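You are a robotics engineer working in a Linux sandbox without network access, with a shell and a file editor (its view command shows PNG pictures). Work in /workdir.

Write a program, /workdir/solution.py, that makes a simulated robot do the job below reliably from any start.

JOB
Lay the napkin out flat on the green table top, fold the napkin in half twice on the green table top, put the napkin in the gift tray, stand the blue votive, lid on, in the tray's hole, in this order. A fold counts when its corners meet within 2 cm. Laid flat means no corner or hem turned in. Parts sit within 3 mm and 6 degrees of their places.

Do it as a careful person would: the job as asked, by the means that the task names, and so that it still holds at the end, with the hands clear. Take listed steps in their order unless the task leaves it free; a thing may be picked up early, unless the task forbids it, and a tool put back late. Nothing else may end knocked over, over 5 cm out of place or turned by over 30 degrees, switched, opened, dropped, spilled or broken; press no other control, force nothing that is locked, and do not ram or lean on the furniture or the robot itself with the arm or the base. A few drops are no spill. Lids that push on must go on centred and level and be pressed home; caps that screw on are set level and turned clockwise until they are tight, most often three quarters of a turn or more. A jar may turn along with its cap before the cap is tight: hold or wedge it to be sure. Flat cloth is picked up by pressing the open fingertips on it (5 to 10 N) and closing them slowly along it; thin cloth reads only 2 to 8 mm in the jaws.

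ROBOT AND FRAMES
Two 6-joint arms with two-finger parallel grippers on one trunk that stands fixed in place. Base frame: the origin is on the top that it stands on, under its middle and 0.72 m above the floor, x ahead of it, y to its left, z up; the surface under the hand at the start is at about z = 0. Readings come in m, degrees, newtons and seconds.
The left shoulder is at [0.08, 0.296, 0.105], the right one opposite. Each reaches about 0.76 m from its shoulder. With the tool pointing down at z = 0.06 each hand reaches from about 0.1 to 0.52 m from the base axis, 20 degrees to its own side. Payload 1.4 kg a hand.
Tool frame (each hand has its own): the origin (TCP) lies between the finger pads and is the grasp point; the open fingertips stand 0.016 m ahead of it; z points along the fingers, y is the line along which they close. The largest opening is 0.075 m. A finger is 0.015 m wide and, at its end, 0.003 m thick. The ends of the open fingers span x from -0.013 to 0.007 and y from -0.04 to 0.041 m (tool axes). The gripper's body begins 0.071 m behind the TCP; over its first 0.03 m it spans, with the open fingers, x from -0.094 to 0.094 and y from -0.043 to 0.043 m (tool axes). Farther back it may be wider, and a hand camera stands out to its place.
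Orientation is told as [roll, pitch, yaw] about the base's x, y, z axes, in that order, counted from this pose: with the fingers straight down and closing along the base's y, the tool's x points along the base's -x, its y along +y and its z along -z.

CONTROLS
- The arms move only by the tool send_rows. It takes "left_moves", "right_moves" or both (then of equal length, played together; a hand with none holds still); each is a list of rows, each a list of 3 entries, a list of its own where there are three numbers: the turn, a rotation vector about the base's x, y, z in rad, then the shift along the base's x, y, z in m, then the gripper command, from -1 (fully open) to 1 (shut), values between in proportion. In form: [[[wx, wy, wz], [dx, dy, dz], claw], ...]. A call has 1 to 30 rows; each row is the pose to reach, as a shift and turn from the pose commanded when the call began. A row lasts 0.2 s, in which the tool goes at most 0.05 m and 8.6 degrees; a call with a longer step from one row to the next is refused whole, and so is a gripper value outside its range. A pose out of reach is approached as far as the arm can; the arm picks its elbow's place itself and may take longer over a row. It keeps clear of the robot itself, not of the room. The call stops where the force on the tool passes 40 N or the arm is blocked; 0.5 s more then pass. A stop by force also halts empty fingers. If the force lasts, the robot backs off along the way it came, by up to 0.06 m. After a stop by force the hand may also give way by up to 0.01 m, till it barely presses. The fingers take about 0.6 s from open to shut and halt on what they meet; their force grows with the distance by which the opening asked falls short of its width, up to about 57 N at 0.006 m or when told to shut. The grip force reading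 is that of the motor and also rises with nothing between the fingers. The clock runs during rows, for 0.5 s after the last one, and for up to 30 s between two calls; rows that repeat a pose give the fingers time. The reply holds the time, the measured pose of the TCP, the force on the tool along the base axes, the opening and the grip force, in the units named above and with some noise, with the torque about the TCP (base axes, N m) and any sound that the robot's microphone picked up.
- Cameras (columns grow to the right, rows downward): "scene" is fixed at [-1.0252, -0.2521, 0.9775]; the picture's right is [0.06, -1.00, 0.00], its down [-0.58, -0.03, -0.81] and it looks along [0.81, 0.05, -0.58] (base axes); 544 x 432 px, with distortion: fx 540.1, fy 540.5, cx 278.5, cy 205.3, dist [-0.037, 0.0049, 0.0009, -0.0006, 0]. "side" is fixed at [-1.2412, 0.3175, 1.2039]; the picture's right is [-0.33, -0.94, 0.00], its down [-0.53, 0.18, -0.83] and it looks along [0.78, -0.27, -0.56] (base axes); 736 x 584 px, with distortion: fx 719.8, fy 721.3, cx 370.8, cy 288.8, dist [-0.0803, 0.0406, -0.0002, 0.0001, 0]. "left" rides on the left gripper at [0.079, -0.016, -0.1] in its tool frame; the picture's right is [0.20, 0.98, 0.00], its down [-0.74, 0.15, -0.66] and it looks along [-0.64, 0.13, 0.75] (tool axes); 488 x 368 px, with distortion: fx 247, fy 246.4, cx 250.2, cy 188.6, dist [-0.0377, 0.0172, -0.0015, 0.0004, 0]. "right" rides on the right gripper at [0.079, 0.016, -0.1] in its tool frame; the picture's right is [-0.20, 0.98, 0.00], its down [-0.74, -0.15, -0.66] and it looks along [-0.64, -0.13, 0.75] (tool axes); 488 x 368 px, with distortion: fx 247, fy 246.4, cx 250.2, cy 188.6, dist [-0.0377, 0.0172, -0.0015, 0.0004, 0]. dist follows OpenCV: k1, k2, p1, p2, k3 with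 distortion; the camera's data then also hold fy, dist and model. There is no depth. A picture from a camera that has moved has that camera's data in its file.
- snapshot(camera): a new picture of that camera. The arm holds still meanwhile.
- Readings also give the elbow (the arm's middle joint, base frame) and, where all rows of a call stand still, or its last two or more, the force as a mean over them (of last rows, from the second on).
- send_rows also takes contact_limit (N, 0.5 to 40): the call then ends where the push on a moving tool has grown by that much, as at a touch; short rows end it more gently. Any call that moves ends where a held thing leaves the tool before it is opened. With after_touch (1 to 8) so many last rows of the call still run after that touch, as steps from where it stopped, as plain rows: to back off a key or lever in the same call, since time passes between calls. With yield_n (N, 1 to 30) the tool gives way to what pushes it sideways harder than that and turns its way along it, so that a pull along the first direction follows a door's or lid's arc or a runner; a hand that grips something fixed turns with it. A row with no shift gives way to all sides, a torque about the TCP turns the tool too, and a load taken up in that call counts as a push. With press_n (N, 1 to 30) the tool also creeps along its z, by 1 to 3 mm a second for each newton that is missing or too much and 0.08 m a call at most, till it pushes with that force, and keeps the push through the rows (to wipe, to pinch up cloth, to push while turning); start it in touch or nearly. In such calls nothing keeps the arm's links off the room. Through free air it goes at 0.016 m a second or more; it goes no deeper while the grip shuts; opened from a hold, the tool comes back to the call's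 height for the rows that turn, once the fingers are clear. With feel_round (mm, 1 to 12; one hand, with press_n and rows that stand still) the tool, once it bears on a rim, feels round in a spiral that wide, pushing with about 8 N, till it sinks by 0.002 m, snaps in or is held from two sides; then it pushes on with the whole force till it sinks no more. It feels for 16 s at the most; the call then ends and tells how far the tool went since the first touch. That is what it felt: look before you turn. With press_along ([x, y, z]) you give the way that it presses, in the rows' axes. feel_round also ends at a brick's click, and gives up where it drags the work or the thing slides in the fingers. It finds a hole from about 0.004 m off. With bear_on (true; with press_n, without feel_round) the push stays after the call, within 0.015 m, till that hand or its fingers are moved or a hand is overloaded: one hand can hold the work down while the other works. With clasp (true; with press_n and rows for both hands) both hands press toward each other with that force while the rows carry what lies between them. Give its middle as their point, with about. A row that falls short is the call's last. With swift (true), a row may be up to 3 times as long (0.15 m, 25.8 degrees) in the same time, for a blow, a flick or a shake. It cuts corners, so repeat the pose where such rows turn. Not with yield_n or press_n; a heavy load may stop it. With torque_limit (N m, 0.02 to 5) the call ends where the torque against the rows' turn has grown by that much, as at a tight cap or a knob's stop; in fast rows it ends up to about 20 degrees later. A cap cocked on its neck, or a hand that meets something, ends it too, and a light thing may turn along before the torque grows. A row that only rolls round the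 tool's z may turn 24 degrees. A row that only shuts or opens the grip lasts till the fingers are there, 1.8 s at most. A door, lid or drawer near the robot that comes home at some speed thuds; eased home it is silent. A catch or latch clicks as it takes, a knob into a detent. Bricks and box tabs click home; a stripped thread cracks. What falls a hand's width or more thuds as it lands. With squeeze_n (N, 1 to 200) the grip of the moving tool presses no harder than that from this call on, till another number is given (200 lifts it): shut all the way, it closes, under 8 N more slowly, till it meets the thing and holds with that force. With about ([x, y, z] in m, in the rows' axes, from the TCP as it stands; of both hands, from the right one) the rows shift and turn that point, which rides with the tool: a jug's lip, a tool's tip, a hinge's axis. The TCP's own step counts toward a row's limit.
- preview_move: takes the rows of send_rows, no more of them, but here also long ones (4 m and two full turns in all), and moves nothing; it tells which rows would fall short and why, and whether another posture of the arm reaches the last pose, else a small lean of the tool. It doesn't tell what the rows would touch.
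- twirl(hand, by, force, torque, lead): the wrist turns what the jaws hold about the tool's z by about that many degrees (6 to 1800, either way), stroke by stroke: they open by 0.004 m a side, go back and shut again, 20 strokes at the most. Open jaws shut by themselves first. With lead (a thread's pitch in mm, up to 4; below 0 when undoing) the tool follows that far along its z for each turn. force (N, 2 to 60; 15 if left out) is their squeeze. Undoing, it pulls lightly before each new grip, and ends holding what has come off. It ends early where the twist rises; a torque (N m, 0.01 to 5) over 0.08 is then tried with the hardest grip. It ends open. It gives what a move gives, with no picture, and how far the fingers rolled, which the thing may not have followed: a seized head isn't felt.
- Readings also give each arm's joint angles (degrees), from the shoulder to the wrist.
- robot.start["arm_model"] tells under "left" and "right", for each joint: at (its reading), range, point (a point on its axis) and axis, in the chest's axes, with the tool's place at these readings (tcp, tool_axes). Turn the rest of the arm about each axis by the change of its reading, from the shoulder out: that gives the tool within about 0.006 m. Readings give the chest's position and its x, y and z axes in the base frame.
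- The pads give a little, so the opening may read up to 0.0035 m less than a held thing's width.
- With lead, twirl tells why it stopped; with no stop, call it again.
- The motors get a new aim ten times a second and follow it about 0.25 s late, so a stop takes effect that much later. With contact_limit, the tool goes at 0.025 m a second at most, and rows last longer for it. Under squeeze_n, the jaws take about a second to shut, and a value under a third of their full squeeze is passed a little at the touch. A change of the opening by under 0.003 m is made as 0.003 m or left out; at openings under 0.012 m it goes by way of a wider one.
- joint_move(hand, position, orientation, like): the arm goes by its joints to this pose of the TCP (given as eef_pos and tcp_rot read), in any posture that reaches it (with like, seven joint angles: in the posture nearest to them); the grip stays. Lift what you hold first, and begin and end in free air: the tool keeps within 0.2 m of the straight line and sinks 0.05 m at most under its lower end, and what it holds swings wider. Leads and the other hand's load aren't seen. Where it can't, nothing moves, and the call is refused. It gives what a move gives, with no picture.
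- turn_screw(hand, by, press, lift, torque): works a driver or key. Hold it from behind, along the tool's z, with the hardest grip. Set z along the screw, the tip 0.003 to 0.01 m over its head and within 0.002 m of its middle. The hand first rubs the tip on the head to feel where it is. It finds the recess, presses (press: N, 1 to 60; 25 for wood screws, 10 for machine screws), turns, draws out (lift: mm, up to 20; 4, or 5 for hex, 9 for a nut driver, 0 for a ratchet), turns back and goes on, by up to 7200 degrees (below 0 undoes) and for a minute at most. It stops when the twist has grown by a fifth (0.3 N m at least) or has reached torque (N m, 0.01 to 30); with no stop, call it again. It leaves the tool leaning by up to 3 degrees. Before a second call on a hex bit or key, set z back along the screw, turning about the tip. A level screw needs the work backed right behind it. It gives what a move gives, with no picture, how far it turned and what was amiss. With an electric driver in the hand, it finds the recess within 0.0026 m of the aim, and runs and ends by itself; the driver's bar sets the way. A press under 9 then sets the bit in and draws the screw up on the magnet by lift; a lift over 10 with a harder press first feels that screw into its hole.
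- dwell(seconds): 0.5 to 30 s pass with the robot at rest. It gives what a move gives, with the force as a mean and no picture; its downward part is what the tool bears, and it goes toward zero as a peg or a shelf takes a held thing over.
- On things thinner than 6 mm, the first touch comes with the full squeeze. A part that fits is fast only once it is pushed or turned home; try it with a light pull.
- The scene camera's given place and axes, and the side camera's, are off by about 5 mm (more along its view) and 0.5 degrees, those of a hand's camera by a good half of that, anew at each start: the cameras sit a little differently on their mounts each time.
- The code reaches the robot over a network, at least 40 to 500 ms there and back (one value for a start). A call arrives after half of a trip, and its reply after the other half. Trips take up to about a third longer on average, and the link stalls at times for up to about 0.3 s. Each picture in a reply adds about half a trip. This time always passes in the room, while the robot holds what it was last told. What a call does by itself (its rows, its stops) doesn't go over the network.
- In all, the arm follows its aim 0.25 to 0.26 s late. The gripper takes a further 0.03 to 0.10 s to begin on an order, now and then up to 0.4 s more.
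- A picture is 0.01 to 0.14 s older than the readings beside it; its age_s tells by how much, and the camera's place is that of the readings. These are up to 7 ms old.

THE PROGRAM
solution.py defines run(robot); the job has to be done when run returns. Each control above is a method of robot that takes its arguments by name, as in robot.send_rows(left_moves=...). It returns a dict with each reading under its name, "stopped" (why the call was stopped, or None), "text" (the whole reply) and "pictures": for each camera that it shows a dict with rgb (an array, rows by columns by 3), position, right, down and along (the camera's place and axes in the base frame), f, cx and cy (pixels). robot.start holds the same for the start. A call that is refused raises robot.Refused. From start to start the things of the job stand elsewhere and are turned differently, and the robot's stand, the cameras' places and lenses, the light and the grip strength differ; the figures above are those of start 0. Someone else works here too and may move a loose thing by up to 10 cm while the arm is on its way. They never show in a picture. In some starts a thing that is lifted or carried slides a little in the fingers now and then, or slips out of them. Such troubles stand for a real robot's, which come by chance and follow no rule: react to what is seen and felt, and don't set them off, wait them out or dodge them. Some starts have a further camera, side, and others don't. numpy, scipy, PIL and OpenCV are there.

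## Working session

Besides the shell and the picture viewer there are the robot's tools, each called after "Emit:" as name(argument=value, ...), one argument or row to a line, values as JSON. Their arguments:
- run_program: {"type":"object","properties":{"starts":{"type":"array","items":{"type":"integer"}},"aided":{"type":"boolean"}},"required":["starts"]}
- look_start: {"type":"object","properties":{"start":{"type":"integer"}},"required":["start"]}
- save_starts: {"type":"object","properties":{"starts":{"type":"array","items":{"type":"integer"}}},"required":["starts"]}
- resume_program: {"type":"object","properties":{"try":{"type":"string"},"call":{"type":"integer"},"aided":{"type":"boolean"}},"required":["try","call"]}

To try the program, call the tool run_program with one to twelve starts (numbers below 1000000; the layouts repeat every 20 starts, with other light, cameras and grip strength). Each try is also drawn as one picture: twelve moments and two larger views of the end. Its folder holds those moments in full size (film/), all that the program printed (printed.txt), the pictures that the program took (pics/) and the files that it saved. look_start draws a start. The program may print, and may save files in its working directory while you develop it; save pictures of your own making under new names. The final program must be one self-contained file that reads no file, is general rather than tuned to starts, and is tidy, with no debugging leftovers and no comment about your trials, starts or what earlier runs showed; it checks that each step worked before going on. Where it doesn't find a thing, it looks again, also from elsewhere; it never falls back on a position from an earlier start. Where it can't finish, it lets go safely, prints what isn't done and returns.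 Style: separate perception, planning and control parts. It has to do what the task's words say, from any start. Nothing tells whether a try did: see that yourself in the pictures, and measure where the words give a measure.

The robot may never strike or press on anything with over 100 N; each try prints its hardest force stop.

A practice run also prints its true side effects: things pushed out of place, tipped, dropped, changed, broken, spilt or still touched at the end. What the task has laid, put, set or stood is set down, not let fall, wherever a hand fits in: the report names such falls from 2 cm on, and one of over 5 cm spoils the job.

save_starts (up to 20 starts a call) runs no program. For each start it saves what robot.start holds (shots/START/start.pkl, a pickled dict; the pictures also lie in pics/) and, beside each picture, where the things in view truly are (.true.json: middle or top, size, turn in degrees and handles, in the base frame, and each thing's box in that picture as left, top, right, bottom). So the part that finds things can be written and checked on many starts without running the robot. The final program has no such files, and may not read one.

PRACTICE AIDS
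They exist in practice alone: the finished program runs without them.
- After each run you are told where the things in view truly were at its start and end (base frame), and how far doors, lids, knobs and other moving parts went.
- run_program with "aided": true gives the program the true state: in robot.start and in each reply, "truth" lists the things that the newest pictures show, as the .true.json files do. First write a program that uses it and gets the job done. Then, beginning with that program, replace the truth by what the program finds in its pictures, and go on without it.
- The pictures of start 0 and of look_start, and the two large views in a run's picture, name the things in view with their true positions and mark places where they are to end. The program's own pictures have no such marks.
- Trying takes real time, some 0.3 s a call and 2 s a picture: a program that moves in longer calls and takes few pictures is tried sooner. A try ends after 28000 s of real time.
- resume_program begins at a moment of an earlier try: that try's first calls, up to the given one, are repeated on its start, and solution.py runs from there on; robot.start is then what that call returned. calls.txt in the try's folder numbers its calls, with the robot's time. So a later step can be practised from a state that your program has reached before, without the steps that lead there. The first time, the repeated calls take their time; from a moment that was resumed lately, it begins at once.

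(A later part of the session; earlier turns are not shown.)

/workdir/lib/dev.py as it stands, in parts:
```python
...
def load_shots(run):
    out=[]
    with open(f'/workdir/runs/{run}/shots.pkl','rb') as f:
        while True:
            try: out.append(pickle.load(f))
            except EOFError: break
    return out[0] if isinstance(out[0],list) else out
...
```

```bash
cd /workdir; cat src/i_cloth.py src/j_grip.py src/k_flatplan.py
```

```text
SIDE = 0.312                             # the napkin
STRIPE_PERIOD, STRIPE_WIDTH = 0.039, 0.0097


class TopView:
    """A picture laid onto a level plane, one cell a millimetre; x runs along the columns."""

    CELL = 0.001

    def __init__(self, view, centre, reach, z=0.001):
        self.view, self.z = view, z
        self.origin = np.asarray(centre[:2], float) - reach
        steps = np.arange(0, 2 * reach, self.CELL)
        self.points = np.dstack(np.meshgrid(steps + self.origin[0], steps + self.origin[1], [z]))
        self.pixels = view.project(self.points).astype(np.float32)
        self.seen = view.shows(self.pixels)
        self.red, self.blue, self.light = (self.layer(x) for x in (view.colours.red, view.colours.blue, view.colours.light))

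    def layer(self, image):
        return cv2.remap(image, self.pixels, None, cv2.INTER_LINEAR)

    def at(self, layer, xy):
        return sample_at(layer.astype(np.float32, copy=False), (np.asarray(xy) - self.origin) / self.CELL)

    def outline(self, mask):
        """The mask's outer contours, anticlockwise, with points a millimetre apart."""
        loops = []
        for contour in cv2.findContours(mask.astype(np.uint8), cv2.RETR_EXTERNAL, cv2.CHAIN_APPROX_NONE)[0]:
            if len(contour) > 40:
                points = ndimage.gaussian_filter1d(contour[::-1, 0] * self.CELL + self.origin, 1.2, axis=0, mode="wrap")
                arc = np.r_[0, np.cumsum(np.linalg.norm(np.diff(points, axis=0), axis=1))]
                even = np.arange(0, arc[-1], self.CELL)
                loops.append(np.c_[np.interp(even, arc, points[:, 0]), np.interp(even, arc, points[:, 1])])
        return loops


class Corner:
    """A pointed place of the cloth's outline. `sides` are the directions of its two edges, the
    cloth lying to the left of the first; `score` tells how much it looks like a corner of the napkin."""

    def __init__(self, point, sides, score, hem, hemmed_side, eye):
        self.point, self.sides, self.score = point, sides, score
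        self.hem, self.hemmed_side = hem, hemmed_side     # white hem or not; the side that the stripes run along
        self.eye = eye

    @property
    def inward(self):
        return unit(self.sides.sum(0))


class ClothView(TopView):
    """The napkin in one picture."""

    def __init__(self, view, centre, reach, open_table, z=0.001):
        super().__init__(view, centre, reach, z)
        self.seen &= open_table(self.points, view.place)
        self._mend_clipping()
        orange = (self.red > 0.5) & (self.blue > -0.45 * self.red) & self.seen
        orange = cv2.morphologyEx(orange.astype(np.uint8), cv2.MORPH_OPEN, np.ones((3, 3), np.uint8))
        near = cv2.distanceTransform(1 - orange, cv2.DIST_L2, 3) < 0.016 / self.CELL
        self.cloth = ndimage.binary_opening((self.red > 0.135) & near & self.seen, iterations=2)
        self.table = self.seen & (self.red < 0.135)
        self.area = self.cloth.sum() * self.CELL ** 2

    def _mend_clipping(self):
        """Where the picture clips, white stripes lose their hue, and glare on the table looks like them."""
        level = self.layer(self.view.colours.brightest)
        disc = cv2.getStructuringElement(cv2.MORPH_ELLIPSE, (17, 17))
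        glare = cv2.morphologyEx(((level > 226) & (self.red < 0.3)).astype(np.uint8), cv2.MORPH_OPEN, disc)
        glare = ndimage.binary_dilation(glare, iterations=6) & (self.red < 0.3)
        self.red = np.where(glare, 0.0, np.maximum(self.red, 0.25 * np.clip((level - 226) / 20, 0, 1))).astype(np.float32)

    def edge_line(self, points):
        """A point and the direction of the line through a piece of outline, and how far the piece strays from it."""
        along = unit(points[-1] - points[0])
        outward, steps = np.array([along[1], -along[0]]), np.arange(-0.005, 0.0041, 0.0005)
        points = points + half_way(self.at(self.red, points[:, None] + steps[:, None] * outward), steps)[:, None] * outward
        middle = points.mean(0)
        direction = np.linalg.svd(points - middle, full_matrices=False)[2][0]
        direction *= np.sign(direction @ along)
        return middle, direction, float(np.std((points - middle) @ [-direction[1], direction[0]]))

    def corners(self):
        found = []
        for loop in self.outline(self.cloth):
            ahead, behind = np.roll(loop, -11, 0) - loop, np.roll(loop, 11, 0) - loop
            angle = (np.arctan2(behind[:, 1], behind[:, 0]) - np.arctan2(ahead[:, 1], ahead[:, 0])) % (2 * np.pi)
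            for i in np.nonzero((angle == ndimage.minimum_filter1d(angle, 21, mode="wrap")) & (angle < np.radians(135)))[0]:
                around = np.roll(loop, 30 - i, 0)[:61]
                outside = loop[i] + 0.006 * np.array([heading(a) for a in np.linspace(0, 6.28, 12)])
                if len(around) == 61 and self.at(self.seen, outside).min() > 0.5:
                    found.append(self._judge(around))
        return sorted(found, key=lambda c: -c.score)

    def _judge(self, around):
        """The corner at the middle of 61 points of outline."""
        (a, first, stray_a), (b, second, stray_b) = self.edge_line(around[35:50]), self.edge_line(around[11:26])
        sides, apex = np.array([first, -second]), around[30]
        angle = (bearing(sides[1]) - bearing(sides[0])) % (2 * np.pi)
        point = apex
        if np.radians(50) < angle < np.radians(140):
            point = a + first * np.linalg.solve(np.c_[first, second], b - a)[0]
        blunt = max((apex - point) @ unit(sides.sum(0)) - 0.003, 0.0)
        if blunt > 0.003:
            point = apex
        steps = np.arange(0.003, 0.046, 0.0015)
        u, v = np.meshgrid(steps, steps, indexing="ij")
        patch = point + u[..., None] * sides[0] + v[..., None] * sides[1]
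        red = self.at(self.red, patch)
        whiteness = np.clip((np.percentile(red, 75) * 0.93 - red) / 0.36, 0, 1)
        weight = np.exp(-(u * u + v * v) / (2 * 0.02 ** 2)) * self.at(self.seen, patch)
        missing = np.average(red < 0.135, weights=weight + 1e-9)
        fits = []
        for hemmed_side, depth in enumerate((v, u)):
            for hem in (True, False):
                phase = wrap((depth if hem else -depth) - STRIPE_WIDTH / 2, STRIPE_PERIOD)
                phase = np.where(hem | (depth > STRIPE_WIDTH), phase, 1.0)
                white = np.clip((STRIPE_WIDTH / 2 - np.abs(phase)) / 0.004 + 0.5, 0, 1)
                fits.append((np.average(np.abs(white - whiteness), weights=weight + 1e-9), hem, hemmed_side))
        misfit, hem, hemmed_side = min(fits)
        faults = np.array([(angle - np.pi / 2) / np.radians(14), blunt / 0.002, max(stray_a, stray_b) / 0.0009,
                           misfit / 0.2, missing / 0.2])
        corner = Corner(point, sides, float(1 / (1 + 0.25 * faults @ faults) ** 2), hem, hemmed_side, self.view.place)
        corner.faults = faults
        return corner


class ClothMap:
    """The napkin as several pictures show it together."""

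    def __init__(self, centre, reach, open_table):
        self.centre, self.reach, self.open_table = centre, reach, open_table
        self.views = []

    def add(self, view):
        latest = ClothView(view, self.centre, self.reach, self.open_table)
        self.views.append(latest)
        self.table = np.any([v.table for v in self.views], axis=0)
        self.cloth = np.any([v.cloth for v in self.views], axis=0) & ~self.table
        if self.cloth.any():
            self.cloth &= largest_part(ndimage.binary_dilation(self.cloth, iterations=25))
        self.points = latest.points[self.cloth]
        self.area = self.cloth.sum() * latest.CELL ** 2

    def unseen_rim(self):
        """Points next to the cloth that no picture has shown yet."""
        grid = self.views[0]
        rim = ndimage.binary_dilation(self.cloth, iterations=10) & ~np.any([v.seen for v in self.views], axis=0)
        points = grid.points[rim]
        return points[self.open_table(points, np.array([0.2, 0.0, 1.0]))]

    def corners(self):
        """All pictures' corners, best first, each only once."""
        kept = []
        for corner in sorted((c for v in self.views for c in v.corners()), key=lambda c: -c.score):
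            if all(np.linalg.norm(corner.point - k.point) > 0.014 for k in kept):
                kept.append(corner)
        return kept

    def edge_from(self, corner, side):
        """The outline from a corner on, along one of its sides, for as long as it leads away from it."""
        loops = self.views[0].outline(self.cloth)
        if not loops:
            return np.zeros((0, 2))
        loop = min(loops, key=lambda points: np.linalg.norm(points - corner.point, axis=1).min())[::1 - 2 * side]
        points = np.roll(loop, -np.argmin(np.linalg.norm(loop - corner.point, axis=1)), 0)[:340]
        distance = np.linalg.norm(points - corner.point, axis=1)
        astray = np.nonzero((np.maximum.accumulate(distance) > distance + 0.006)
                            | (distance < 0.8 * np.arange(len(points)) * TopView.CELL - 0.012))[0]
        return points[:astray[0]] if len(astray) else points

    def rectangle(self):
        """The smallest rectangle round the cloth: its corners, anticlockwise, and the share that the cloth fills."""
        box = cv2.boxPoints(cv2.minAreaRect(self.points[:, :2].astype(np.float32) * 1000)).astype(float) / 1000
        box = box[np.argsort([bearing(p - box.mean(0)) for p in box])]
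        return box, self.area / np.prod(np.linalg.norm(box[1:3] - box[:2], axis=1) + TopView.CELL)
YAWS = np.radians(np.arange(0, 360, 15))


def turned(vectors, angle):
    return vectors @ turn(UP * angle)[:2, :2].T


class Hold:
    """A place to pinch the cloth: the point where two edges meet, and the edges' inward normals.
    `line` is the direction in which the cloth will be pulled taut from there."""

    OPENING = 0.036

    def __init__(self, point, inward, line, margin=0.010, corner=None):
        self.point, self.inward, self.line, self.margin, self.corner = np.array(point[:2]), inward, line, margin, corner
        self.normals = np.array([heading(inward - np.pi / 4), heading(inward + np.pi / 4)])

    @classmethod
    def at_corner(cls, corner, line):
        return cls(corner.point, bearing(corner.inward), line, corner=corner)

    def moved(self, point, angle):
        return Hold(point, self.inward + angle, self.line + angle, self.margin)

    def gather(self, yaw):
        """How the hand moves while it shuts, so that neither finger pulls at the rest of the cloth."""
        closing = np.stack([-np.sin(yaw), np.cos(yaw)], -1)
        return self.OPENING / 2 * np.abs(closing @ self.normals.T) @ self.normals

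    def open_place(self, yaw):
        return self.point + self.margin * self.normals.sum(0) + self.gather(yaw)

    def shut_place(self, yaw):
        return self.open_place(yaw) + self.gather(yaw)


class Grips:
    """The postures in which a hand has both fingertips on the table at a hold, cheapest first."""

    LEANS = np.radians([0, 8, -8, 16, -16, 24, -24, 31, -31, 38, -38, 45, -45])

    def __init__(self, arm, hold, yaws, neighbour=None):
        index, leans = (x.ravel() for x in np.meshgrid(np.arange(len(yaws)), self.LEANS))
        axes = turn(yaws[index, None] * UP) @ TOOL_DOWN @ turn(leans[:, None] * [0.0, 1.0, 0.0])
        q, reached = arm.reach(np.c_[hold.open_place(yaws[index]), np.full(len(index), 0.004)], axes)
        clearance = arm.clearance(q, neighbour)
        costs = (leans / np.radians(35)) ** 2 + 0.3 * (q[:, 5] / np.radians(100)) ** 4 + 20 * np.maximum(0.01 - clearance, 0)
        order = [i for i in np.argsort(costs) if reached[i] and clearance[i] > 0]
        self.q, self.axes, self.index, self.costs = q[order], axes[order], index[order], costs[order]

    def by_yaw(self, count):
        """For each yaw, the least cost and the grip that has it."""
        costs, choice = np.full(count, np.inf), np.zeros(count, int)
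        costs[self.index[::-1]], choice[self.index[::-1]] = self.costs[::-1], np.arange(len(self.q))[::-1]
        return costs, choice


def paired_grips(arms, grips, count):
    """For each two yaws (left, right): the least cost of grips that leave room between the arms, and these grips."""
    left, right = grips["left"], grips["right"]
    costs, choice = np.full((count, count), np.inf), np.zeros((count, count, 2), int)
    if len(left.q) and len(right.q):
        radii, a, b = arms["left"].chain.ball_radius, arms["left"].balls(left.q), arms["right"].balls(right.q)
        apart = cdist(a.reshape(-1, 3), b.reshape(-1, 3)).reshape(len(a), len(radii), len(b), len(radii))
        room = (apart - radii[:, None, None] - radii).min((1, 3)) - Arm.NEIGHBOUR_MARGIN
        total = np.where(room > 0.004, left.costs[:, None] + right.costs + 15 * np.maximum(0.025 - room, 0), np.inf)
        i, j = np.unravel_index(np.argsort(-total, axis=None), total.shape)
        costs[left.index[i], right.index[j]], choice[left.index[i], right.index[j]] = total[i, j], np.c_[i, j]
    return costs, choice


class Carry:
    """Grips that take the cloth at `holds` and lay it down at `goals`, each hand turning with it.
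    `cost` is infinite if there are none."""

    TWIST_COST = 0.25        # for a hand that turns one step more or less than the cloth

    def __init__(self, arms, holds, goals):
        self.holds, self.goals, count = holds, goals, len(YAWS)
        turns = {h: goals[h].inward - holds[h].inward for h in holds}
        take = {h: Grips(arms[h], holds[h], YAWS) for h in holds}
        lay = {h: Grips(arms[h], goals[h], YAWS + turns[h]) for h in holds}
        if len(holds) == 2:
            (take_costs, take_choice), (lay_costs, lay_choice) = (paired_grips(arms, g, count) for g in (take, lay))
            hands = HANDS
        else:
            hands = tuple(holds)
            (take_costs, take_choice), (lay_costs, lay_choice) = (g[hands[0]].by_yaw(count) for g in (take, lay))
        for axis, hand in enumerate(hands):
            start, end = arms[hand].facing(holds[hand].point), arms[hand].facing(goals[hand].point)
            wound_up = np.abs(wrap(YAWS - start) + turns[hand] + start - end) > np.radians(170)
            np.moveaxis(take_costs, axis, 0)[wound_up] = np.inf
        twists = list(itertools.product((0, -1, 1, -2, 2), repeat=len(hands)))
        totals = np.array([take_costs + np.roll(lay_costs, np.negative(t), range(len(hands))) + self.TWIST_COST * np.dot(t, t)
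                           for t in twists])
        twist, *first = np.unravel_index(np.argmin(totals), totals.shape)
        self.cost = float(totals.min())
        if np.isfinite(self.cost):
            last = (np.array(first) + twists[twist]) % count
            self.take = {h: take[h].q[i] for h, i in zip(hands, np.atleast_1d(take_choice[tuple(first)]))}
            self.lay = {h: lay[h].axes[i] for h, i in zip(hands, np.atleast_1d(lay_choice[tuple(last)]))}
NEAR_EDGE, FAR_EDGE = 0.064, 0.366       # the flat napkin's edges, between the mast and the sill


class Spread:
    """Two holds on one edge, the cloth lying to the left of the way from the first to the second. They are
    surely `width` apart on the cloth, and at most `widest`. `promise` tells how much spreading them will do."""

    def __init__(self, first, second, width, widest, promise):
        self.first, self.second, self.width, self.widest, self.promise = first, second, width, widest, promise
        self.carry = self.edge = None

    def plan(self, arms):
        """Chooses the hands, and with them whether the held edge is laid down near or far."""
        line = bearing(self.second.point - self.first.point)
        for hands, edge, laid_line in ((HANDS, NEAR_EDGE, -np.pi / 2), (HANDS[::-1], FAR_EDGE, np.pi / 2)):
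            swing = wrap(laid_line - line)
            if abs(swing) < np.radians(115):
                holds = dict(zip(hands, (self.first, self.second)))
                goals = {h: hold.moved([edge, SIGN[h] * self.widest / 2], swing + wrap(line + back - hold.line))
                         for (h, hold), back in zip(holds.items(), (0.0, np.pi))}
                carry = Carry(arms, holds, goals)
                if np.isfinite(carry.cost) and (self.carry is None or carry.cost < self.carry.cost):
                    self.carry, self.edge = carry, edge
        return self.promise / (1 + 0.03 * self.carry.cost) if self.carry else 0.0


def corner_pair_spreads(napkin, corners):
    """Spreads by two corners that may be neighbours."""
    for a, b in itertools.permutations(corners, 2):
        apart = np.linalg.norm(b.point - a.point)
        if not 0.1 < apart < SIDE + 0.015:
            continue
        edge = napkin.edge_from(a, 0)
        off = np.linalg.norm(edge - b.point, axis=1)
        traced = np.argmin(off) * TopView.CELL if len(edge) and off.min() < 0.01 else None
        stripes_agree = (a.hemmed_side, b.hemmed_side) == ((0, 1) if a.hem == b.hem else (1, 0))
        line = bearing(b.point - a.point)
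        lines = bearing(a.sides[0]), bearing(b.sides[1])
        askew = max(abs(wrap(lines[0] - line)), abs(wrap(lines[1] - line - np.pi)))
        if askew > np.radians(100) or not (stripes_agree or traced):
            continue
        whole = traced is not None and traced > SIDE - 0.02
        promise = (a.score * b.score) ** 0.3 * (1.5 if whole else 0.9) * (1.0 if stripes_agree else 0.55)
        width = SIDE if whole and stripes_agree else min(apart, SIDE)
        yield Spread(Hold.at_corner(a, lines[0]), Hold.at_corner(b, lines[1]), width, SIDE, promise / (1 + 0.15 * askew))


def edge_spreads(napkin, corners):
    """Spreads by a corner and a place farther along one of its edges: they bare the edge on its other side."""
    for corner, side in itertools.product(corners, (0, 1)):
        edge = napkin.edge_from(corner, side)
        distance = np.linalg.norm(edge - corner.point, axis=1)
        for width in (0.15, 0.185, 0.22, 0.26):
            i = np.argmax(distance > width) if len(edge) else 0
            if not 20 < i < len(edge) - 5:
                break
            line, tangent = bearing(edge[i] - corner.point), bearing(edge[i + 5] - edge[i - 20])
            sense = 1 - 2 * side
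            bend = sense * wrap(line - bearing(corner.sides[side]))
            if np.radians(-15) < bend < np.radians(36):
                holds = Hold.at_corner(corner, line), Hold(edge[i], tangent + sense * 0.75 * np.pi, line + np.pi, 0.014)
                promise = corner.score ** 0.6 * (0.55 + width) * (1 - (bend / np.radians(48)) ** 2)
                yield Spread(*holds[::sense], width, width, promise)


def best_spread(napkin, arms, least_promise):
    corners = [c for c in napkin.corners() if c.score > 0.2][:6]
    spreads = sorted([*corner_pair_spreads(napkin, corners), *edge_spreads(napkin, corners)], key=lambda s: -s.promise)
    best, best_worth = None, least_promise
    for spread in spreads[:10]:
        if spread.promise > best_worth:
            worth = spread.plan(arms)
            if worth > best_worth:
                best, best_worth = spread, worth
    return best


def best_streak(napkin, arms, tried):
    """The hand, hold and posture for picking the cloth up by one pointed place, not one that was `tried`."""
    options = []
    for corner in napkin.corners()[:6]:
        hold = Hold.at_corner(corner, bearing(corner.inward))
        stale = sum(np.linalg.norm(corner.point - point) < 0.02 for point in tried)
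        for hand, arm in arms.items():
            grips = Grips(arm, hold, YAWS)
            if len(grips.q):
                options.append((0.05 * grips.costs[0] + stale - corner.score, hand, hold, grips.q[0]))
    return min(options, key=lambda option: option[0])[1:] if options else None
```

```bash
cd /workdir; cat src/m_hands.py src/p_job.py; cat lib/last.py lib/fake.py /tmp/w/f.py lib/tv.py
```

```text
class Hands:
    """What the hands do with cloth."""

    PINCH_PRESS, RELEASE_PRESS = 6, 3
    THINNEST = 0.0004

    def __init__(self, motion, eyes):
        self.motion, self.eyes = motion, eyes

    def park(self, hand):
        motion, arm = self.motion, self.motion.arms[hand]
        point = at_height(arm.chain.foot + [0.14, SIGN[hand] * 0.12], 0.16)
        if np.linalg.norm(motion.aim(hand)[0] - point) > 0.01:
            motion.travel({hand: arm.reach(point, arm.easy_axes(point, arm.facing(point))[None])[0][0]}, FULL_OPENING)

    def holds_cloth(self, hand):
        return self.THINNEST < self.motion.reading(hand, "opening") < 0.02

    def hover(self, hand, q, height=0.085):
        """Brings the open hand above where it is in posture q."""
        motion, arm = self.motion, self.motion.arms[hand]
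        point, axes = arm.tip(q)
        above, miss = arm.follow(point + UP * height, axes, q, motion.balls(OTHER[hand]))
        return miss < 0.02 and not motion.travel(hand, above, FULL_OPENING, floor=height - 0.01)

    def look_again(self, hand, hold):
        """The hold as the hand sees it from close by; None if the cloth is no longer there."""
        view = ClothView(self.eyes.picture(hand), hold.point, 0.08, self.eyes.open_table)
        near = [c for c in view.corners() if np.linalg.norm(c.point - hold.point) < 0.025] if hold.corner else []
        if near:
            corner = min(near, key=lambda c: np.linalg.norm(c.point - hold.point) - 0.02 * c.score)
            return Hold(corner.point, hold.inward, hold.line, hold.margin, corner)
        return None if view.at(view.table, [hold.point + 0.035 * heading(hold.inward)])[0] > 0.5 else hold

    def touch_down(self, places):
        self.motion.go({h: Move(at_height(p, -0.008)) for h, p in places.items()}, speed=0.025, contact_limit=4)

    def press(self, moves, force):
        """Plays the moves of fingers that stand on the table, keeping up their push."""
        self.motion.go({h: [Move(opening=self.motion.opening[h]), *m] for h, m in moves.items()},
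                       least_rows=3, rest=1, press_n=force, press_along=[0, 0, -1])

    def pinch(self, hand, hold, q):
        """Pinches up the cloth; returns the hold as it was taken, or None."""
        motion, axes = self.motion, self.motion.arms[hand].tip(q)[1]
        hold = self.look_again(hand, hold) if self.hover(hand, q) else None
        if hold is None:
            return None
        yaw = yaw_of(axes)
        start, end = hold.open_place(yaw), hold.shut_place(yaw)
        motion.go({hand: [Move(at_height(start, 0.045), axes, Hold.OPENING), Move(at_height(start, 0.009))]}, speed=0.12)
        self.touch_down({hand: start})
        z = motion.aim(hand)[0][2]
        self.press({hand: [Move(at_height((start + end) / 2, z), opening=Hold.OPENING / 2), Move(at_height(end, z), opening=0.0)]},
                   self.PINCH_PRESS)
        return hold if self.holds_cloth(hand) else None

    def unpinch(self, shifts):
        """Sets the shut fingers on the table and opens them there while the hands shift, which smooths the pinch out."""
        motion = self.motion
        self.touch_down({h: motion.aim(h)[0] for h in shifts})
        self.press({h: [Move(motion.aim(h)[0] + at_height(shift, 0.0) * share, opening=(Hold.OPENING + 0.004) * share)
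                        for share in (0.5, 1.0)] for h, shift in shifts.items()}, self.RELEASE_PRESS)
        motion.go({h: Move(motion.aim(h)[0] + UP * 0.06) for h in shifts}, speed=0.12)

    def put_down(self):
        """Lowers whatever the hands hold to the table and lets go."""
        motion = self.motion
        for hand in HANDS:
            if motion.opening[hand] < 0.02:
                point, axes = motion.aim(hand)
                low = np.array([np.clip(point[0], 0.13, 0.3), point[1], 0.01])
                if self.holds_cloth(hand):
                    motion.go({hand: Move(low, motion.arms[hand].easy_axes(low, yaw_of(axes)))})
                motion.go({hand: Move(opening=Hold.OPENING)}, least_rows=3)
                motion.go({hand: Move(motion.aim(hand)[0] + UP * 0.05)})

    def easy_move(self, hand, point, yaw):
        """A move to the point with a yaw as near to that one as the wrist allows."""
        arm, point = self.motion.arms[hand], np.array(point, float)
        facing = arm.facing(point)
        return Move(point, arm.easy_axes(point, facing + np.clip(wrap(yaw - facing), -1.8, 1.8)))

    def streak(self, hand, hold, q):
        """Hangs the cloth from one pinch and draws it out along the table."""
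        self.park(OTHER[hand])
        if self.pinch(hand, hold, q):
            motion, sign = self.motion, SIGN[hand]
            point, axes = motion.aim(hand)
            yaw = yaw_of(axes) - sign * np.pi / 2 - hold.inward
            way = [(-0.12, 0.46), (-0.08, 0.39), (0.1, 0.2), (0.27, 0.04), (0.32, 0.007)]
            moves = [self.easy_move(hand, [0.22, sign * y, z], yaw) for y, z in way]
            lift = self.easy_move(hand, at_height(point, 0.12), yaw_of(axes))
            if not (motion.go({hand: [lift, moves[0]]}, speed=0.22, rest=1) or motion.go({hand: moves[1:]}, speed=0.22)):
                self.unpinch({hand: np.zeros(2)})
                return True
        self.put_down()
        return False

    def pinch_both(self, carry):
        """Pinches at both holds, first with the hand that is out."""
        first = min(HANDS, key=lambda h: abs(self.motion.aim(h)[0][1]))
        self.park(OTHER[first])
        return all(self.pinch(h, carry.holds[h], carry.take[h]) for h in (first, OTHER[first]))

    def spread(self, spread):
        """Hangs the cloth from two pinches, draws it taut and lays it down."""
        if self.pinch_both(spread.carry) and self._hang_and_lay(spread):
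            self.unpinch({h: -1.15 * goal.gather(yaw_of(spread.carry.lay[h])) for h, goal in spread.carry.goals.items()})
            return True
        self.put_down()
        return False

    def _hang_and_lay(self, spread):
        motion, carry = self.motion, spread.carry
        points, yaws = ({h: part(motion.aim(h)) for h in HANDS} for part in (lambda a: a[0], lambda a: yaw_of(a[1])))
        ends = {h: carry.goals[h].shut_place(yaw_of(carry.lay[h])) for h in HANDS}
        turns = {h: carry.goals[h].inward - carry.holds[h].inward for h in HANDS}
        line, middle = (points["left"] - points["right"])[:2], (points["left"] + points["right"])[:2] / 2
        widest = ends["left"][1] - ends["right"][1] - 0.004
        gap = widest - (spread.widest - spread.width)
        hang = np.array([0.375 if spread.edge == NEAR_EDGE else 0.068, 0.0])
        height = 0.32 if spread.widest == SIDE else 0.36

        def both(centre, z, gap, done=1.0):
            across = gap / 2 * heading(np.pi / 2 + (1 - done) * wrap(bearing(line) - np.pi / 2))
            return {h: self.easy_move(h, at_height(centre + SIGN[h] * across, z), yaws[h] + done * turns[h]) for h in HANDS}

        def through(*stages, **options):
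            return motion.go({h: [stage[h] for stage in stages] for h in HANDS}, **options)

        first_gap, over = min(np.linalg.norm(line), gap), np.array([0.21, 0.0])
        if through({h: Move(points[h] + UP * 0.04) for h in HANDS}, both((2 * middle + over) / 3, 0.15, first_gap, 0.35),
                   both((middle + 2 * over) / 3, 0.25, (first_gap + gap) / 2, 0.7), both(over, height, gap), speed=0.2):
            return False
        if gap < widest - 0.002:
            through(both(over, height, widest), contact_limit=6)
            gap = min(motion.tip("left")[0][1] - motion.tip("right")[0][1] - 0.008, widest)
        ends = {h: np.array([ends[h][0], SIGN[h] * gap / 2]) for h in HANDS}
        start = both(hang, height, gap)
        return not (through(start, speed=0.15, rest=3) or through(
            {h: Move(at_height(start[h].point, 0.3)) for h in HANDS},
            {h: Move(at_height(0.95 * ends[h] + 0.05 * start[h].point[:2], 0.022), carry.lay[h]) for h in HANDS},
            {h: Move(at_height(ends[h], 0.008)) for h in HANDS}, speed=0.2))
class Job:
    """The steps of the job, each checked by looking."""

    def __init__(self, motion, eyes):
        self.motion, self.eyes = motion, eyes
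        self.hands = Hands(motion, eyes)

    def survey(self, targets, least_views=1):
        """Looks at the napkin until its whole outline has been seen."""
        napkin = ClothMap([0.2, 0.0], 0.4, self.eyes.open_table)
        hand = min(HANDS, key=lambda h: abs(self.motion.aim(h)[0][1] - targets[:, 1].mean()))
        for count in range(1, 5):
            self.hands.park(OTHER[hand])
            napkin.add(self.eyes.look(hand, targets))
            rim = napkin.unseen_rim()
            if napkin.area < 0.004:
                targets = disc_points([0.2, SIGN[hand] * 0.15], 0.25)
            elif len(rim) >= 60:
                targets = np.vstack([napkin.points[::len(napkin.points) // 8], rim[::len(rim) // 24]])
            elif count >= least_views:
                break
            if count < least_views or napkin.area < 0.004 or targets[:, 1].mean() * SIGN[hand] < -0.12:
                hand = OTHER[hand]
        return napkin

    @staticmethod
    def lies_flat(napkin):
        box, filled = napkin.rectangle()
        sides = np.linalg.norm(box - np.roll(box, 1, 0), axis=1)
        corners = [c.point for c in napkin.corners() if c.score > 0.35]
        return (filled > 0.93 and np.all(np.abs(sides - SIDE) < 0.014) and len(corners) >= 4
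                and cdist(box, corners).min(1).max() < 0.016)

    def flatten(self):
        scene = ClothView(self.eyes.scene, [0.2, 0.0], 0.4, self.eyes.open_table, z=0.02)
        napkin = self.survey(disc_points(scene.points[scene.cloth].mean(0), 0.15), least_views=2)
        tried = []
        for _ in range(self.ROUNDS):
            if self.lies_flat(napkin):
                return napkin
            spread = best_spread(napkin, self.motion.arms, 0.25)
            if spread:
                self.hands.spread(spread)
                targets = disc_points([0.21, 0.0], 0.19)
            else:
                hand, hold, q = best_streak(napkin, self.motion.arms, tried)
                tried = [] if self.hands.streak(hand, hold, q) else tried + [hold.point]
                targets = np.vstack([disc_points([0.22, SIGN[hand] * y], 0.1) for y in (0.0, 0.2)])
            napkin = self.survey(targets)
        return napkin
    ROUNDS = 4
"""last.py [n] [cols] : log and pictures of the last n runs"""
import sys,glob,os;sys.path.insert(0,'/workdir/lib')
from cview import *
runs=sorted(os.listdir('/workdir/runs'))[-int(sys.argv[1]) if len(sys.argv)>1 else -1:];ims=[];lab=[]
for r in runs:
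    print('==',r);print(''.join(l[:200].rstrip('\n')+'\n' for l in open(f'/workdir/runs/{r}/log.txt')),end='')
    for i,s in enumerate(load_shots(r)):
        if s['cam'] in HANDS and s['tag'] not in('close','start'):ims.append(cv2.resize(s['pic']['rgb'][:310,20:470],None,fx=.85,fy=.85,interpolation=cv2.INTER_AREA));lab.append(f"{r[:3]} {i} {s['tag']} {s['cam'][0]}")
sheet(ims,'/workdir/view/a.png',int(sys.argv[2]) if len(sys.argv)>2 else 4,lab)
"""kinematic stand-in for the robot: checks rows and returns saved pictures"""
from dev import *
class Fake:
    class Refused(Exception):pass
    def __init__(s,n=0):
        s.start=pickle.load(open(f'/workdir/shots/{n}/start.pkl','rb'));s.m=Motion(s,MODEL);s.r=slim(s.start);s.q={h:s.m.read_joints(h) for h in HANDS};s.worst=1
        s.cams={h:HandCamera(View(s.start['pictures'][h]),*s.m.arms[h].chain.pose(s.q[h])) for h in HANDS}
        for a in s.m.arms.values():a.room=Room(3,[])if 0 else Room(3,[np.array([5,5.])])
    def send_rows(s,left_moves=None,right_moves=None,**o):
        for h,rows in(('left',left_moves),('right',right_moves)):
            if not rows:continue
            a=s.m.arms[h];p0,r0=a.chain.pose(s.q[h]);pp,pr=p0,r0;assert len(rows)<=30
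            for w,d,c in rows:
                p,r=p0+d,turn(w)@r0;k=3 if o.get('swift') else 1;assert np.linalg.norm(p-pp)<.05*k and np.linalg.norm(turn_vector(r@pr.T))<R(8.6)*k;pp,pr=p,r
                for _ in range(8):
                    pos,ax,pts,sp,_b=a.chain.state(s.q[h]);J=np.vstack([np.cross(sp,pos-pts).T,sp.T]);s.q[h]=s.q[h]+np.linalg.lstsq(J,np.r_[p-pos,turn_vector(r@ax.T)],rcond=1e-3)[0]
                if 'contact_limit' in o and a.tip(s.q[h])[0][2]<.003:break
            s.r[h+'_eef_pos']=list(a.chain.pose(s.q[h])[0]);s.r[h+'_joint angles']=list(np.insert(np.degrees(s.q[h]),2,0));s.r[h+'_opening']=max((1-c)/2*.075,.0015)
        s.r['clock']=round(s.r['clock']+.2*len(left_moves or right_moves)+.7,1);s.r['stopped']='touch' if 'contact_limit' in o else None
        return dict(s.r)
    def snapshot(s,camera):
        p=dict(s.start['pictures'][camera])
        if camera in HANDS:
            pos,ax=s.m.arms[camera].chain.pose(s.q[camera]);c=s.cams[camera];p['position']=pos+ax@c.place;p['right'],p['down'],p['along']=c.axes@ax.T
            v=View(p);u=np.dstack(np.meshgrid(np.arange(488.),np.arange(368.)));P=v.on_level(u.reshape(-1,2)).reshape(368,488,3)
            img=np.zeros((368,488,3),np.uint8)+np.uint8([150,140,135]);img[(P[...,0]>-.052)&(P[...,0]<.446)&(P[...,1]>-1.005)&(P[...,1]<.366)]=[140,158,138]
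            cen,ang=s.napkin;Q=(P[...,:2]-cen)@np.array([heading(ang),heading(ang+np.pi/2)]).T+.15;ins=np.all((Q>0)&(Q<.3),-1)
            img[ins]=[200,105,80];img[ins&(Q[...,0]%.0375<.0094)]=[225,205,190];p['rgb']=cv2.GaussianBlur(img,(0,0),.8)
        return dict(pictures={camera:p})
    napkin=(np.array([.207,0]),.0)
def verbose(m):
    old=m.go
    def go(goals,speed=.18,least_rows=1,**o):
        P,miss=m.plan(goals,speed,least_rows)
        if miss>.004:
            print('MISS',round(miss,3))
            for i in range(0,len(next(iter(P.values()))) if miss>.012 else 0,3):
                print('  ',*[f"{h[0]} {m.arms[h].tip(P[h][i][0])[0]} {np.degrees(P[h][i][0]).round()} {m.arms[h].clearance(P[h][i][0],m.arms[OTHER[h]].balls(P[OTHER[h]][i][0]) if OTHER[h] in P else m.balls(OTHER[h])):.3f}" for h in P])
        return old(goals,speed,least_rows,**o)
    m.go=go
import sys;sys.path.insert(0,'/workdir/lib');sys.path.insert(0,'/workdir')
import os;os.chdir('/tmp/w')
from x import *
import x,exp,dev
from fake import *
for f in('log.txt','shots.pkl'):
    if os.path.exists(f):os.remove(f)
import solution
S=load_shots(sys.argv[1])[int(sys.argv[2]) if len(sys.argv)>2 else -1]
F=Fake(int(sys.argv[1].split('start')[1])%20);F.start=dict(F.start,**S['state'],truth=S['truth']);F.r=slim(F.start)
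F.m.reply=F.start;F.q={h:F.m.read_joints(h) for h in HANDS}
old=F.snapshot;F.snapshot=lambda camera:dict(old(camera),truth=S['truth'])
solution.FAKE=True;os_=solution.setup
def su(*a,**k):
    J=os_(*a,**k);verbose(J.motion);J.eyes.calibration.fit=lambda:None;J.eyes.calibration.KEPT=999;return J
solution.setup=su
try:solution.run(F)
finally:print(open('log.txt').read())
"""tv.py run:index ... : rectified top views with the true corners"""
import sys;sys.path.insert(0,'/workdir/lib')
from cview import *
import os
ims=[];lab=[];sc=float(os.environ.get('SC',1.3));box=eval(os.environ.get('BOX','[.03,.41,-.2,.2]'))
for a in sys.argv[1:]:
    r,ii=a.split(':');r=[x for x in sorted(os.listdir('/workdir/runs')) if x.startswith(r)][0];S=load_shots(r)
    for i in ii.split(','):
        s=S[int(i)];cv=ClothView(view_of(s),[(box[0]+box[1])/2,(box[2]+box[3])/2],max(box[1]-box[0],box[3]-box[2])/2+.01,FE.open_table)
        ims.append(draw_cloth(cv,cv.corners(),truth_of(s),sc=sc,box=box));lab.append(f'{r[:3]} {i}')
sheet(ims,'/workdir/view/a.png',int(os.environ.get('COLS',3)),lab)
```

```bash
cd /workdir; cat runs/033_start4/log.txt | cut -c1-260; tail -40 runs/033_start4/calls.txt | cut -c1-120 | head -24; cat /tmp/w/s5.py
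```

```text
{'left': array([0.229, 0.143]), 'right': array([ 0.234, -0.133])}
down left 287.9 aim [0.229 0.136 0.008] tip [0.229 0.136 0.008] F [0.3, -0.1, 1.1] open 0.0358 0.0 
down right 287.9 aim [ 0.234 -0.126  0.008] tip [ 0.234 -0.125  0.009] F [0.3, -0.6, 0.9] open 0.0348 0.1 
pinched left 292.5 aim [0.227 0.135 0.004] tip [0.227 0.135 0.004] F [0.1, -0.6, 8.7] open 0.0016 54.2 
pinched right 292.5 aim [ 0.233 -0.125  0.004] tip [ 0.233 -0.125  0.004] F [-0.1, 0.2, 8.5] open 0.0006 53.7 
top room 0.118 l [0.299 0.132 0.16 ] z[ 0.625 -0.12  -0.771] q[ 54 -16 117  48 116 -36] dev0.0 r [ 0.354 -0.129  0.16 ] z[ 0.522  0.364 -0.771] q[ 38 -18 120  38  92 -70] dev0.0
TRUTH top 296.0 0.1 [[343, -155, 8], [296, 152, 10], [295, 159, 18], [357, -149, 10]]
end room 0.089 l [0.128 0.086 0.012] z[ 0.348 -0.2   -0.916] q[ 84 -10 138  37 109   5] dev13.0 r [ 0.197 -0.171  0.012] z[ 0.379  0.326 -0.866] q[ 63 -41 159  34 101 -48] dev2.0
TRUTH end 299.8 0.5 [[339, -165, 3], [268, 139, 1], [264, 149, 1], [348, -155, 4]]
TRUTH fold1 313.6 0.5 [[339, -165, 3], [268, 139, 1], [263, 149, 1], [349, -154, 4]] [ 15. 312.  11. 315.]
[ 0.228 -0.024] 14.501692172678585
down left 324.3 aim [ 0.28  -0.011  0.008] tip [ 0.28  -0.011  0.009] F [-1.7, 1.9, 2.4] open 0.0398 0.0 
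pinched left 327.9 aim [ 0.279 -0.01   0.006] tip [ 0.279 -0.01   0.006] F [-2.0, 2.2, 5.2] open 0.0 41.6 
TRUTH A 327.9 0.49 [[337, -174, 3], [287, 123, 1], [284, 133, 1], [347, -163, 3]]
wait room 0.214 l [ 0.279 -0.01   0.011] z[-0.126 -0.612 -0.781] q[  44    8  129   20   58 -117] dev r [ 0.222 -0.296  0.17 ] z[ 0.16   0.016 -0.987] q[ 11 -23 109  85  91 -29] dev
down right 335.1 aim [ 0.176 -0.038  0.01 ] tip [ 0.177 -0.037  0.011] F [-0.6, -0.5, 1.2] open 0.0396 0.0 
pinched right 343.6 aim [ 0.182 -0.035  0.008] tip [ 0.182 -0.035  0.008] F [-1.0, 0.9, 5.7] open 0.0016 54.2 
B room 0.012 l [ 0.279 -0.01   0.011] z[-0.126 -0.612 -0.781] q[  44    8  129   20   58 -117] dev35.0 r [ 0.182 -0.035  0.008] z[ 0.533  0.205 -0.821] q[ 76  -4 137  26 118  52] dev5.0
TRUTH B 343.6 0.47 [[324, -179, 3], [282, 125, 1], [277, 134, 1], [335, -169, 3]]
0.05295726487325972
up room 0.010 l [ 0.274 -0.001  0.09 ] z[ 0.006 -0.532 -0.847] q[ 50  -2 117  39  70 -99] dev11.0 r [ 0.178 -0.045  0.09 ] z[ 0.522  0.238 -0.819] q[ 76 -14 125  45 117  46] dev0.0
up room 0.031 l [0.26  0.033 0.16 ] z[-0.166 -0.531 -0.831] q[ 43   1  95  68  60 -81] dev0.0 r [ 0.2   -0.053  0.16 ] z[ 0.442  0.337 -0.831] q[ 70 -16 111  55 108   7] dev0.0
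top room 0.031 l [0.33  0.053 0.16 ] z[ 0.443 -0.53  -0.723] q[ 45 -12 116  32  87 -53] dev0.0 r [ 0.33  -0.053  0.16 ] z[ 0.443  0.53  -0.723] q[ 46 -13 117  33  87 -52] dev0.0
TRUTH top2 351.8 0.14 [[298, -138, 3], [258, -7, 1], [258, -8, 1], [340, -104, 3]]
end room 0.023 l [0.16  0.053 0.014] z[ 0.377 -0.5   -0.78 ] q[ 80 -19 151  12 107 -22] dev0.0 r [ 0.16  -0.053  0.014] z[ 0.377  0.5   -0.78 ] q[ 83 -19 152  12 108 -20] dev0.0
TRUTH end2 355.3 0.22 [[299, -136, 1], [247, -3, 1], [247, -1, 1], [328, -83, 1]]
   ! send_rows 358.5  ["right hand out of reach, approached as far as the arm can: row 3 (row 3: the arm would meet the robot's body; short by 0.003 m and 1.0 degrees)"]
TRUTH fold2 364.3 0.22 [[298, -137, 1], [247, -3, 1], [247, -2, 1], [330, -86, 1]] [ 60. 143.   1. 118.]
144
117 273.6 s send_rows
118 278.4 s send_rows
119 278.9 s snapshot
120 279.7 s snapshot
121 285.9 s send_rows
122 287.9 s send_rows
123 292.5 s send_rows
124 296.0 s send_rows
125 296.5 s snapshot
126 299.8 s send_rows
127 300.3 s snapshot
128 301.1 s snapshot
129 303.2 s send_rows
130 304.6 s send_rows
131 312.0 s send_rows
132 313.6 s send_rows
133 314.0 s snapshot
134 314.8 s snapshot
135 318.8 s send_rows
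136 321.8 s send_rows
137 324.3 s send_rows
138 327.9 s send_rows
139 328.4 s snapshot
140 330.5 s send_rows
exec(open('/tmp/w/s4.py').read().split('AP=')[0])
for al in(0,10,15,20,30):
  for cx in(.21,.225,.24):
    for cy in(0,-.025,-.05,-.075):
        c=np.array([cx,cy]);line=R(al);res=[]
        for far in HANDS:
            near=OTHER[far];P={far:c+.06*heading(line),near:c-.06*heading(line)};O={far:1,near:-1}
            for first in HANDS:
                sec=OTHER[first]
                qp,ip=opts(first,P[first],.004,line,O[first],[-8,0,8],[0],[0])
                if not len(qp):continue
                qa,ia=opts(first,P[first],.016,line,O[first],[0,15,25,35,42,50],[-40,-20,0,20,40],[-15,0,15]);qb,ib=opts(sec,P[sec],.004,line,O[sec],[-8,0,8],[0],[0])
                k=np.isin(ia[:,0],ip[:,0]);qa,ia=qa[k],ia[k]
                if len(qa) and len(qb):
                    r=m.arms[first].room_beside(qa[:,None],m.arms[sec].balls(qb)[None]);i,j=np.unravel_index(r.argmax(),r.shape)
                    res.append((round(r.max(),3),'far',far[0],'first',first[0],ia[i].tolist(),ib[j].tolist()))
        res=sorted(res,reverse=True)
        if res and res[0][0]>.012:print(al,cx,cy,res[:2])
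```

```bash
cd /workdir; COLS=2 python lib/tv.py 033:6,7; python -c "
import sys;sys.path.insert(0,'lib')
from dev import *
for i,s in enumerate(load_shots('033_start4')):print(i,s['cam'],s['tag'],s['state']['clock'])"
```

```text
0 left top 296.0
1 left end 299.8
2 right end 299.8
3 left fold1 313.6
4 right fold1 313.6
5 left A 327.9
6 right B 343.6
7 left top2 351.8
8 left end2 355.3
9 right end2 355.3
10 left fold2 364.3
11 right fold2 364.3
```

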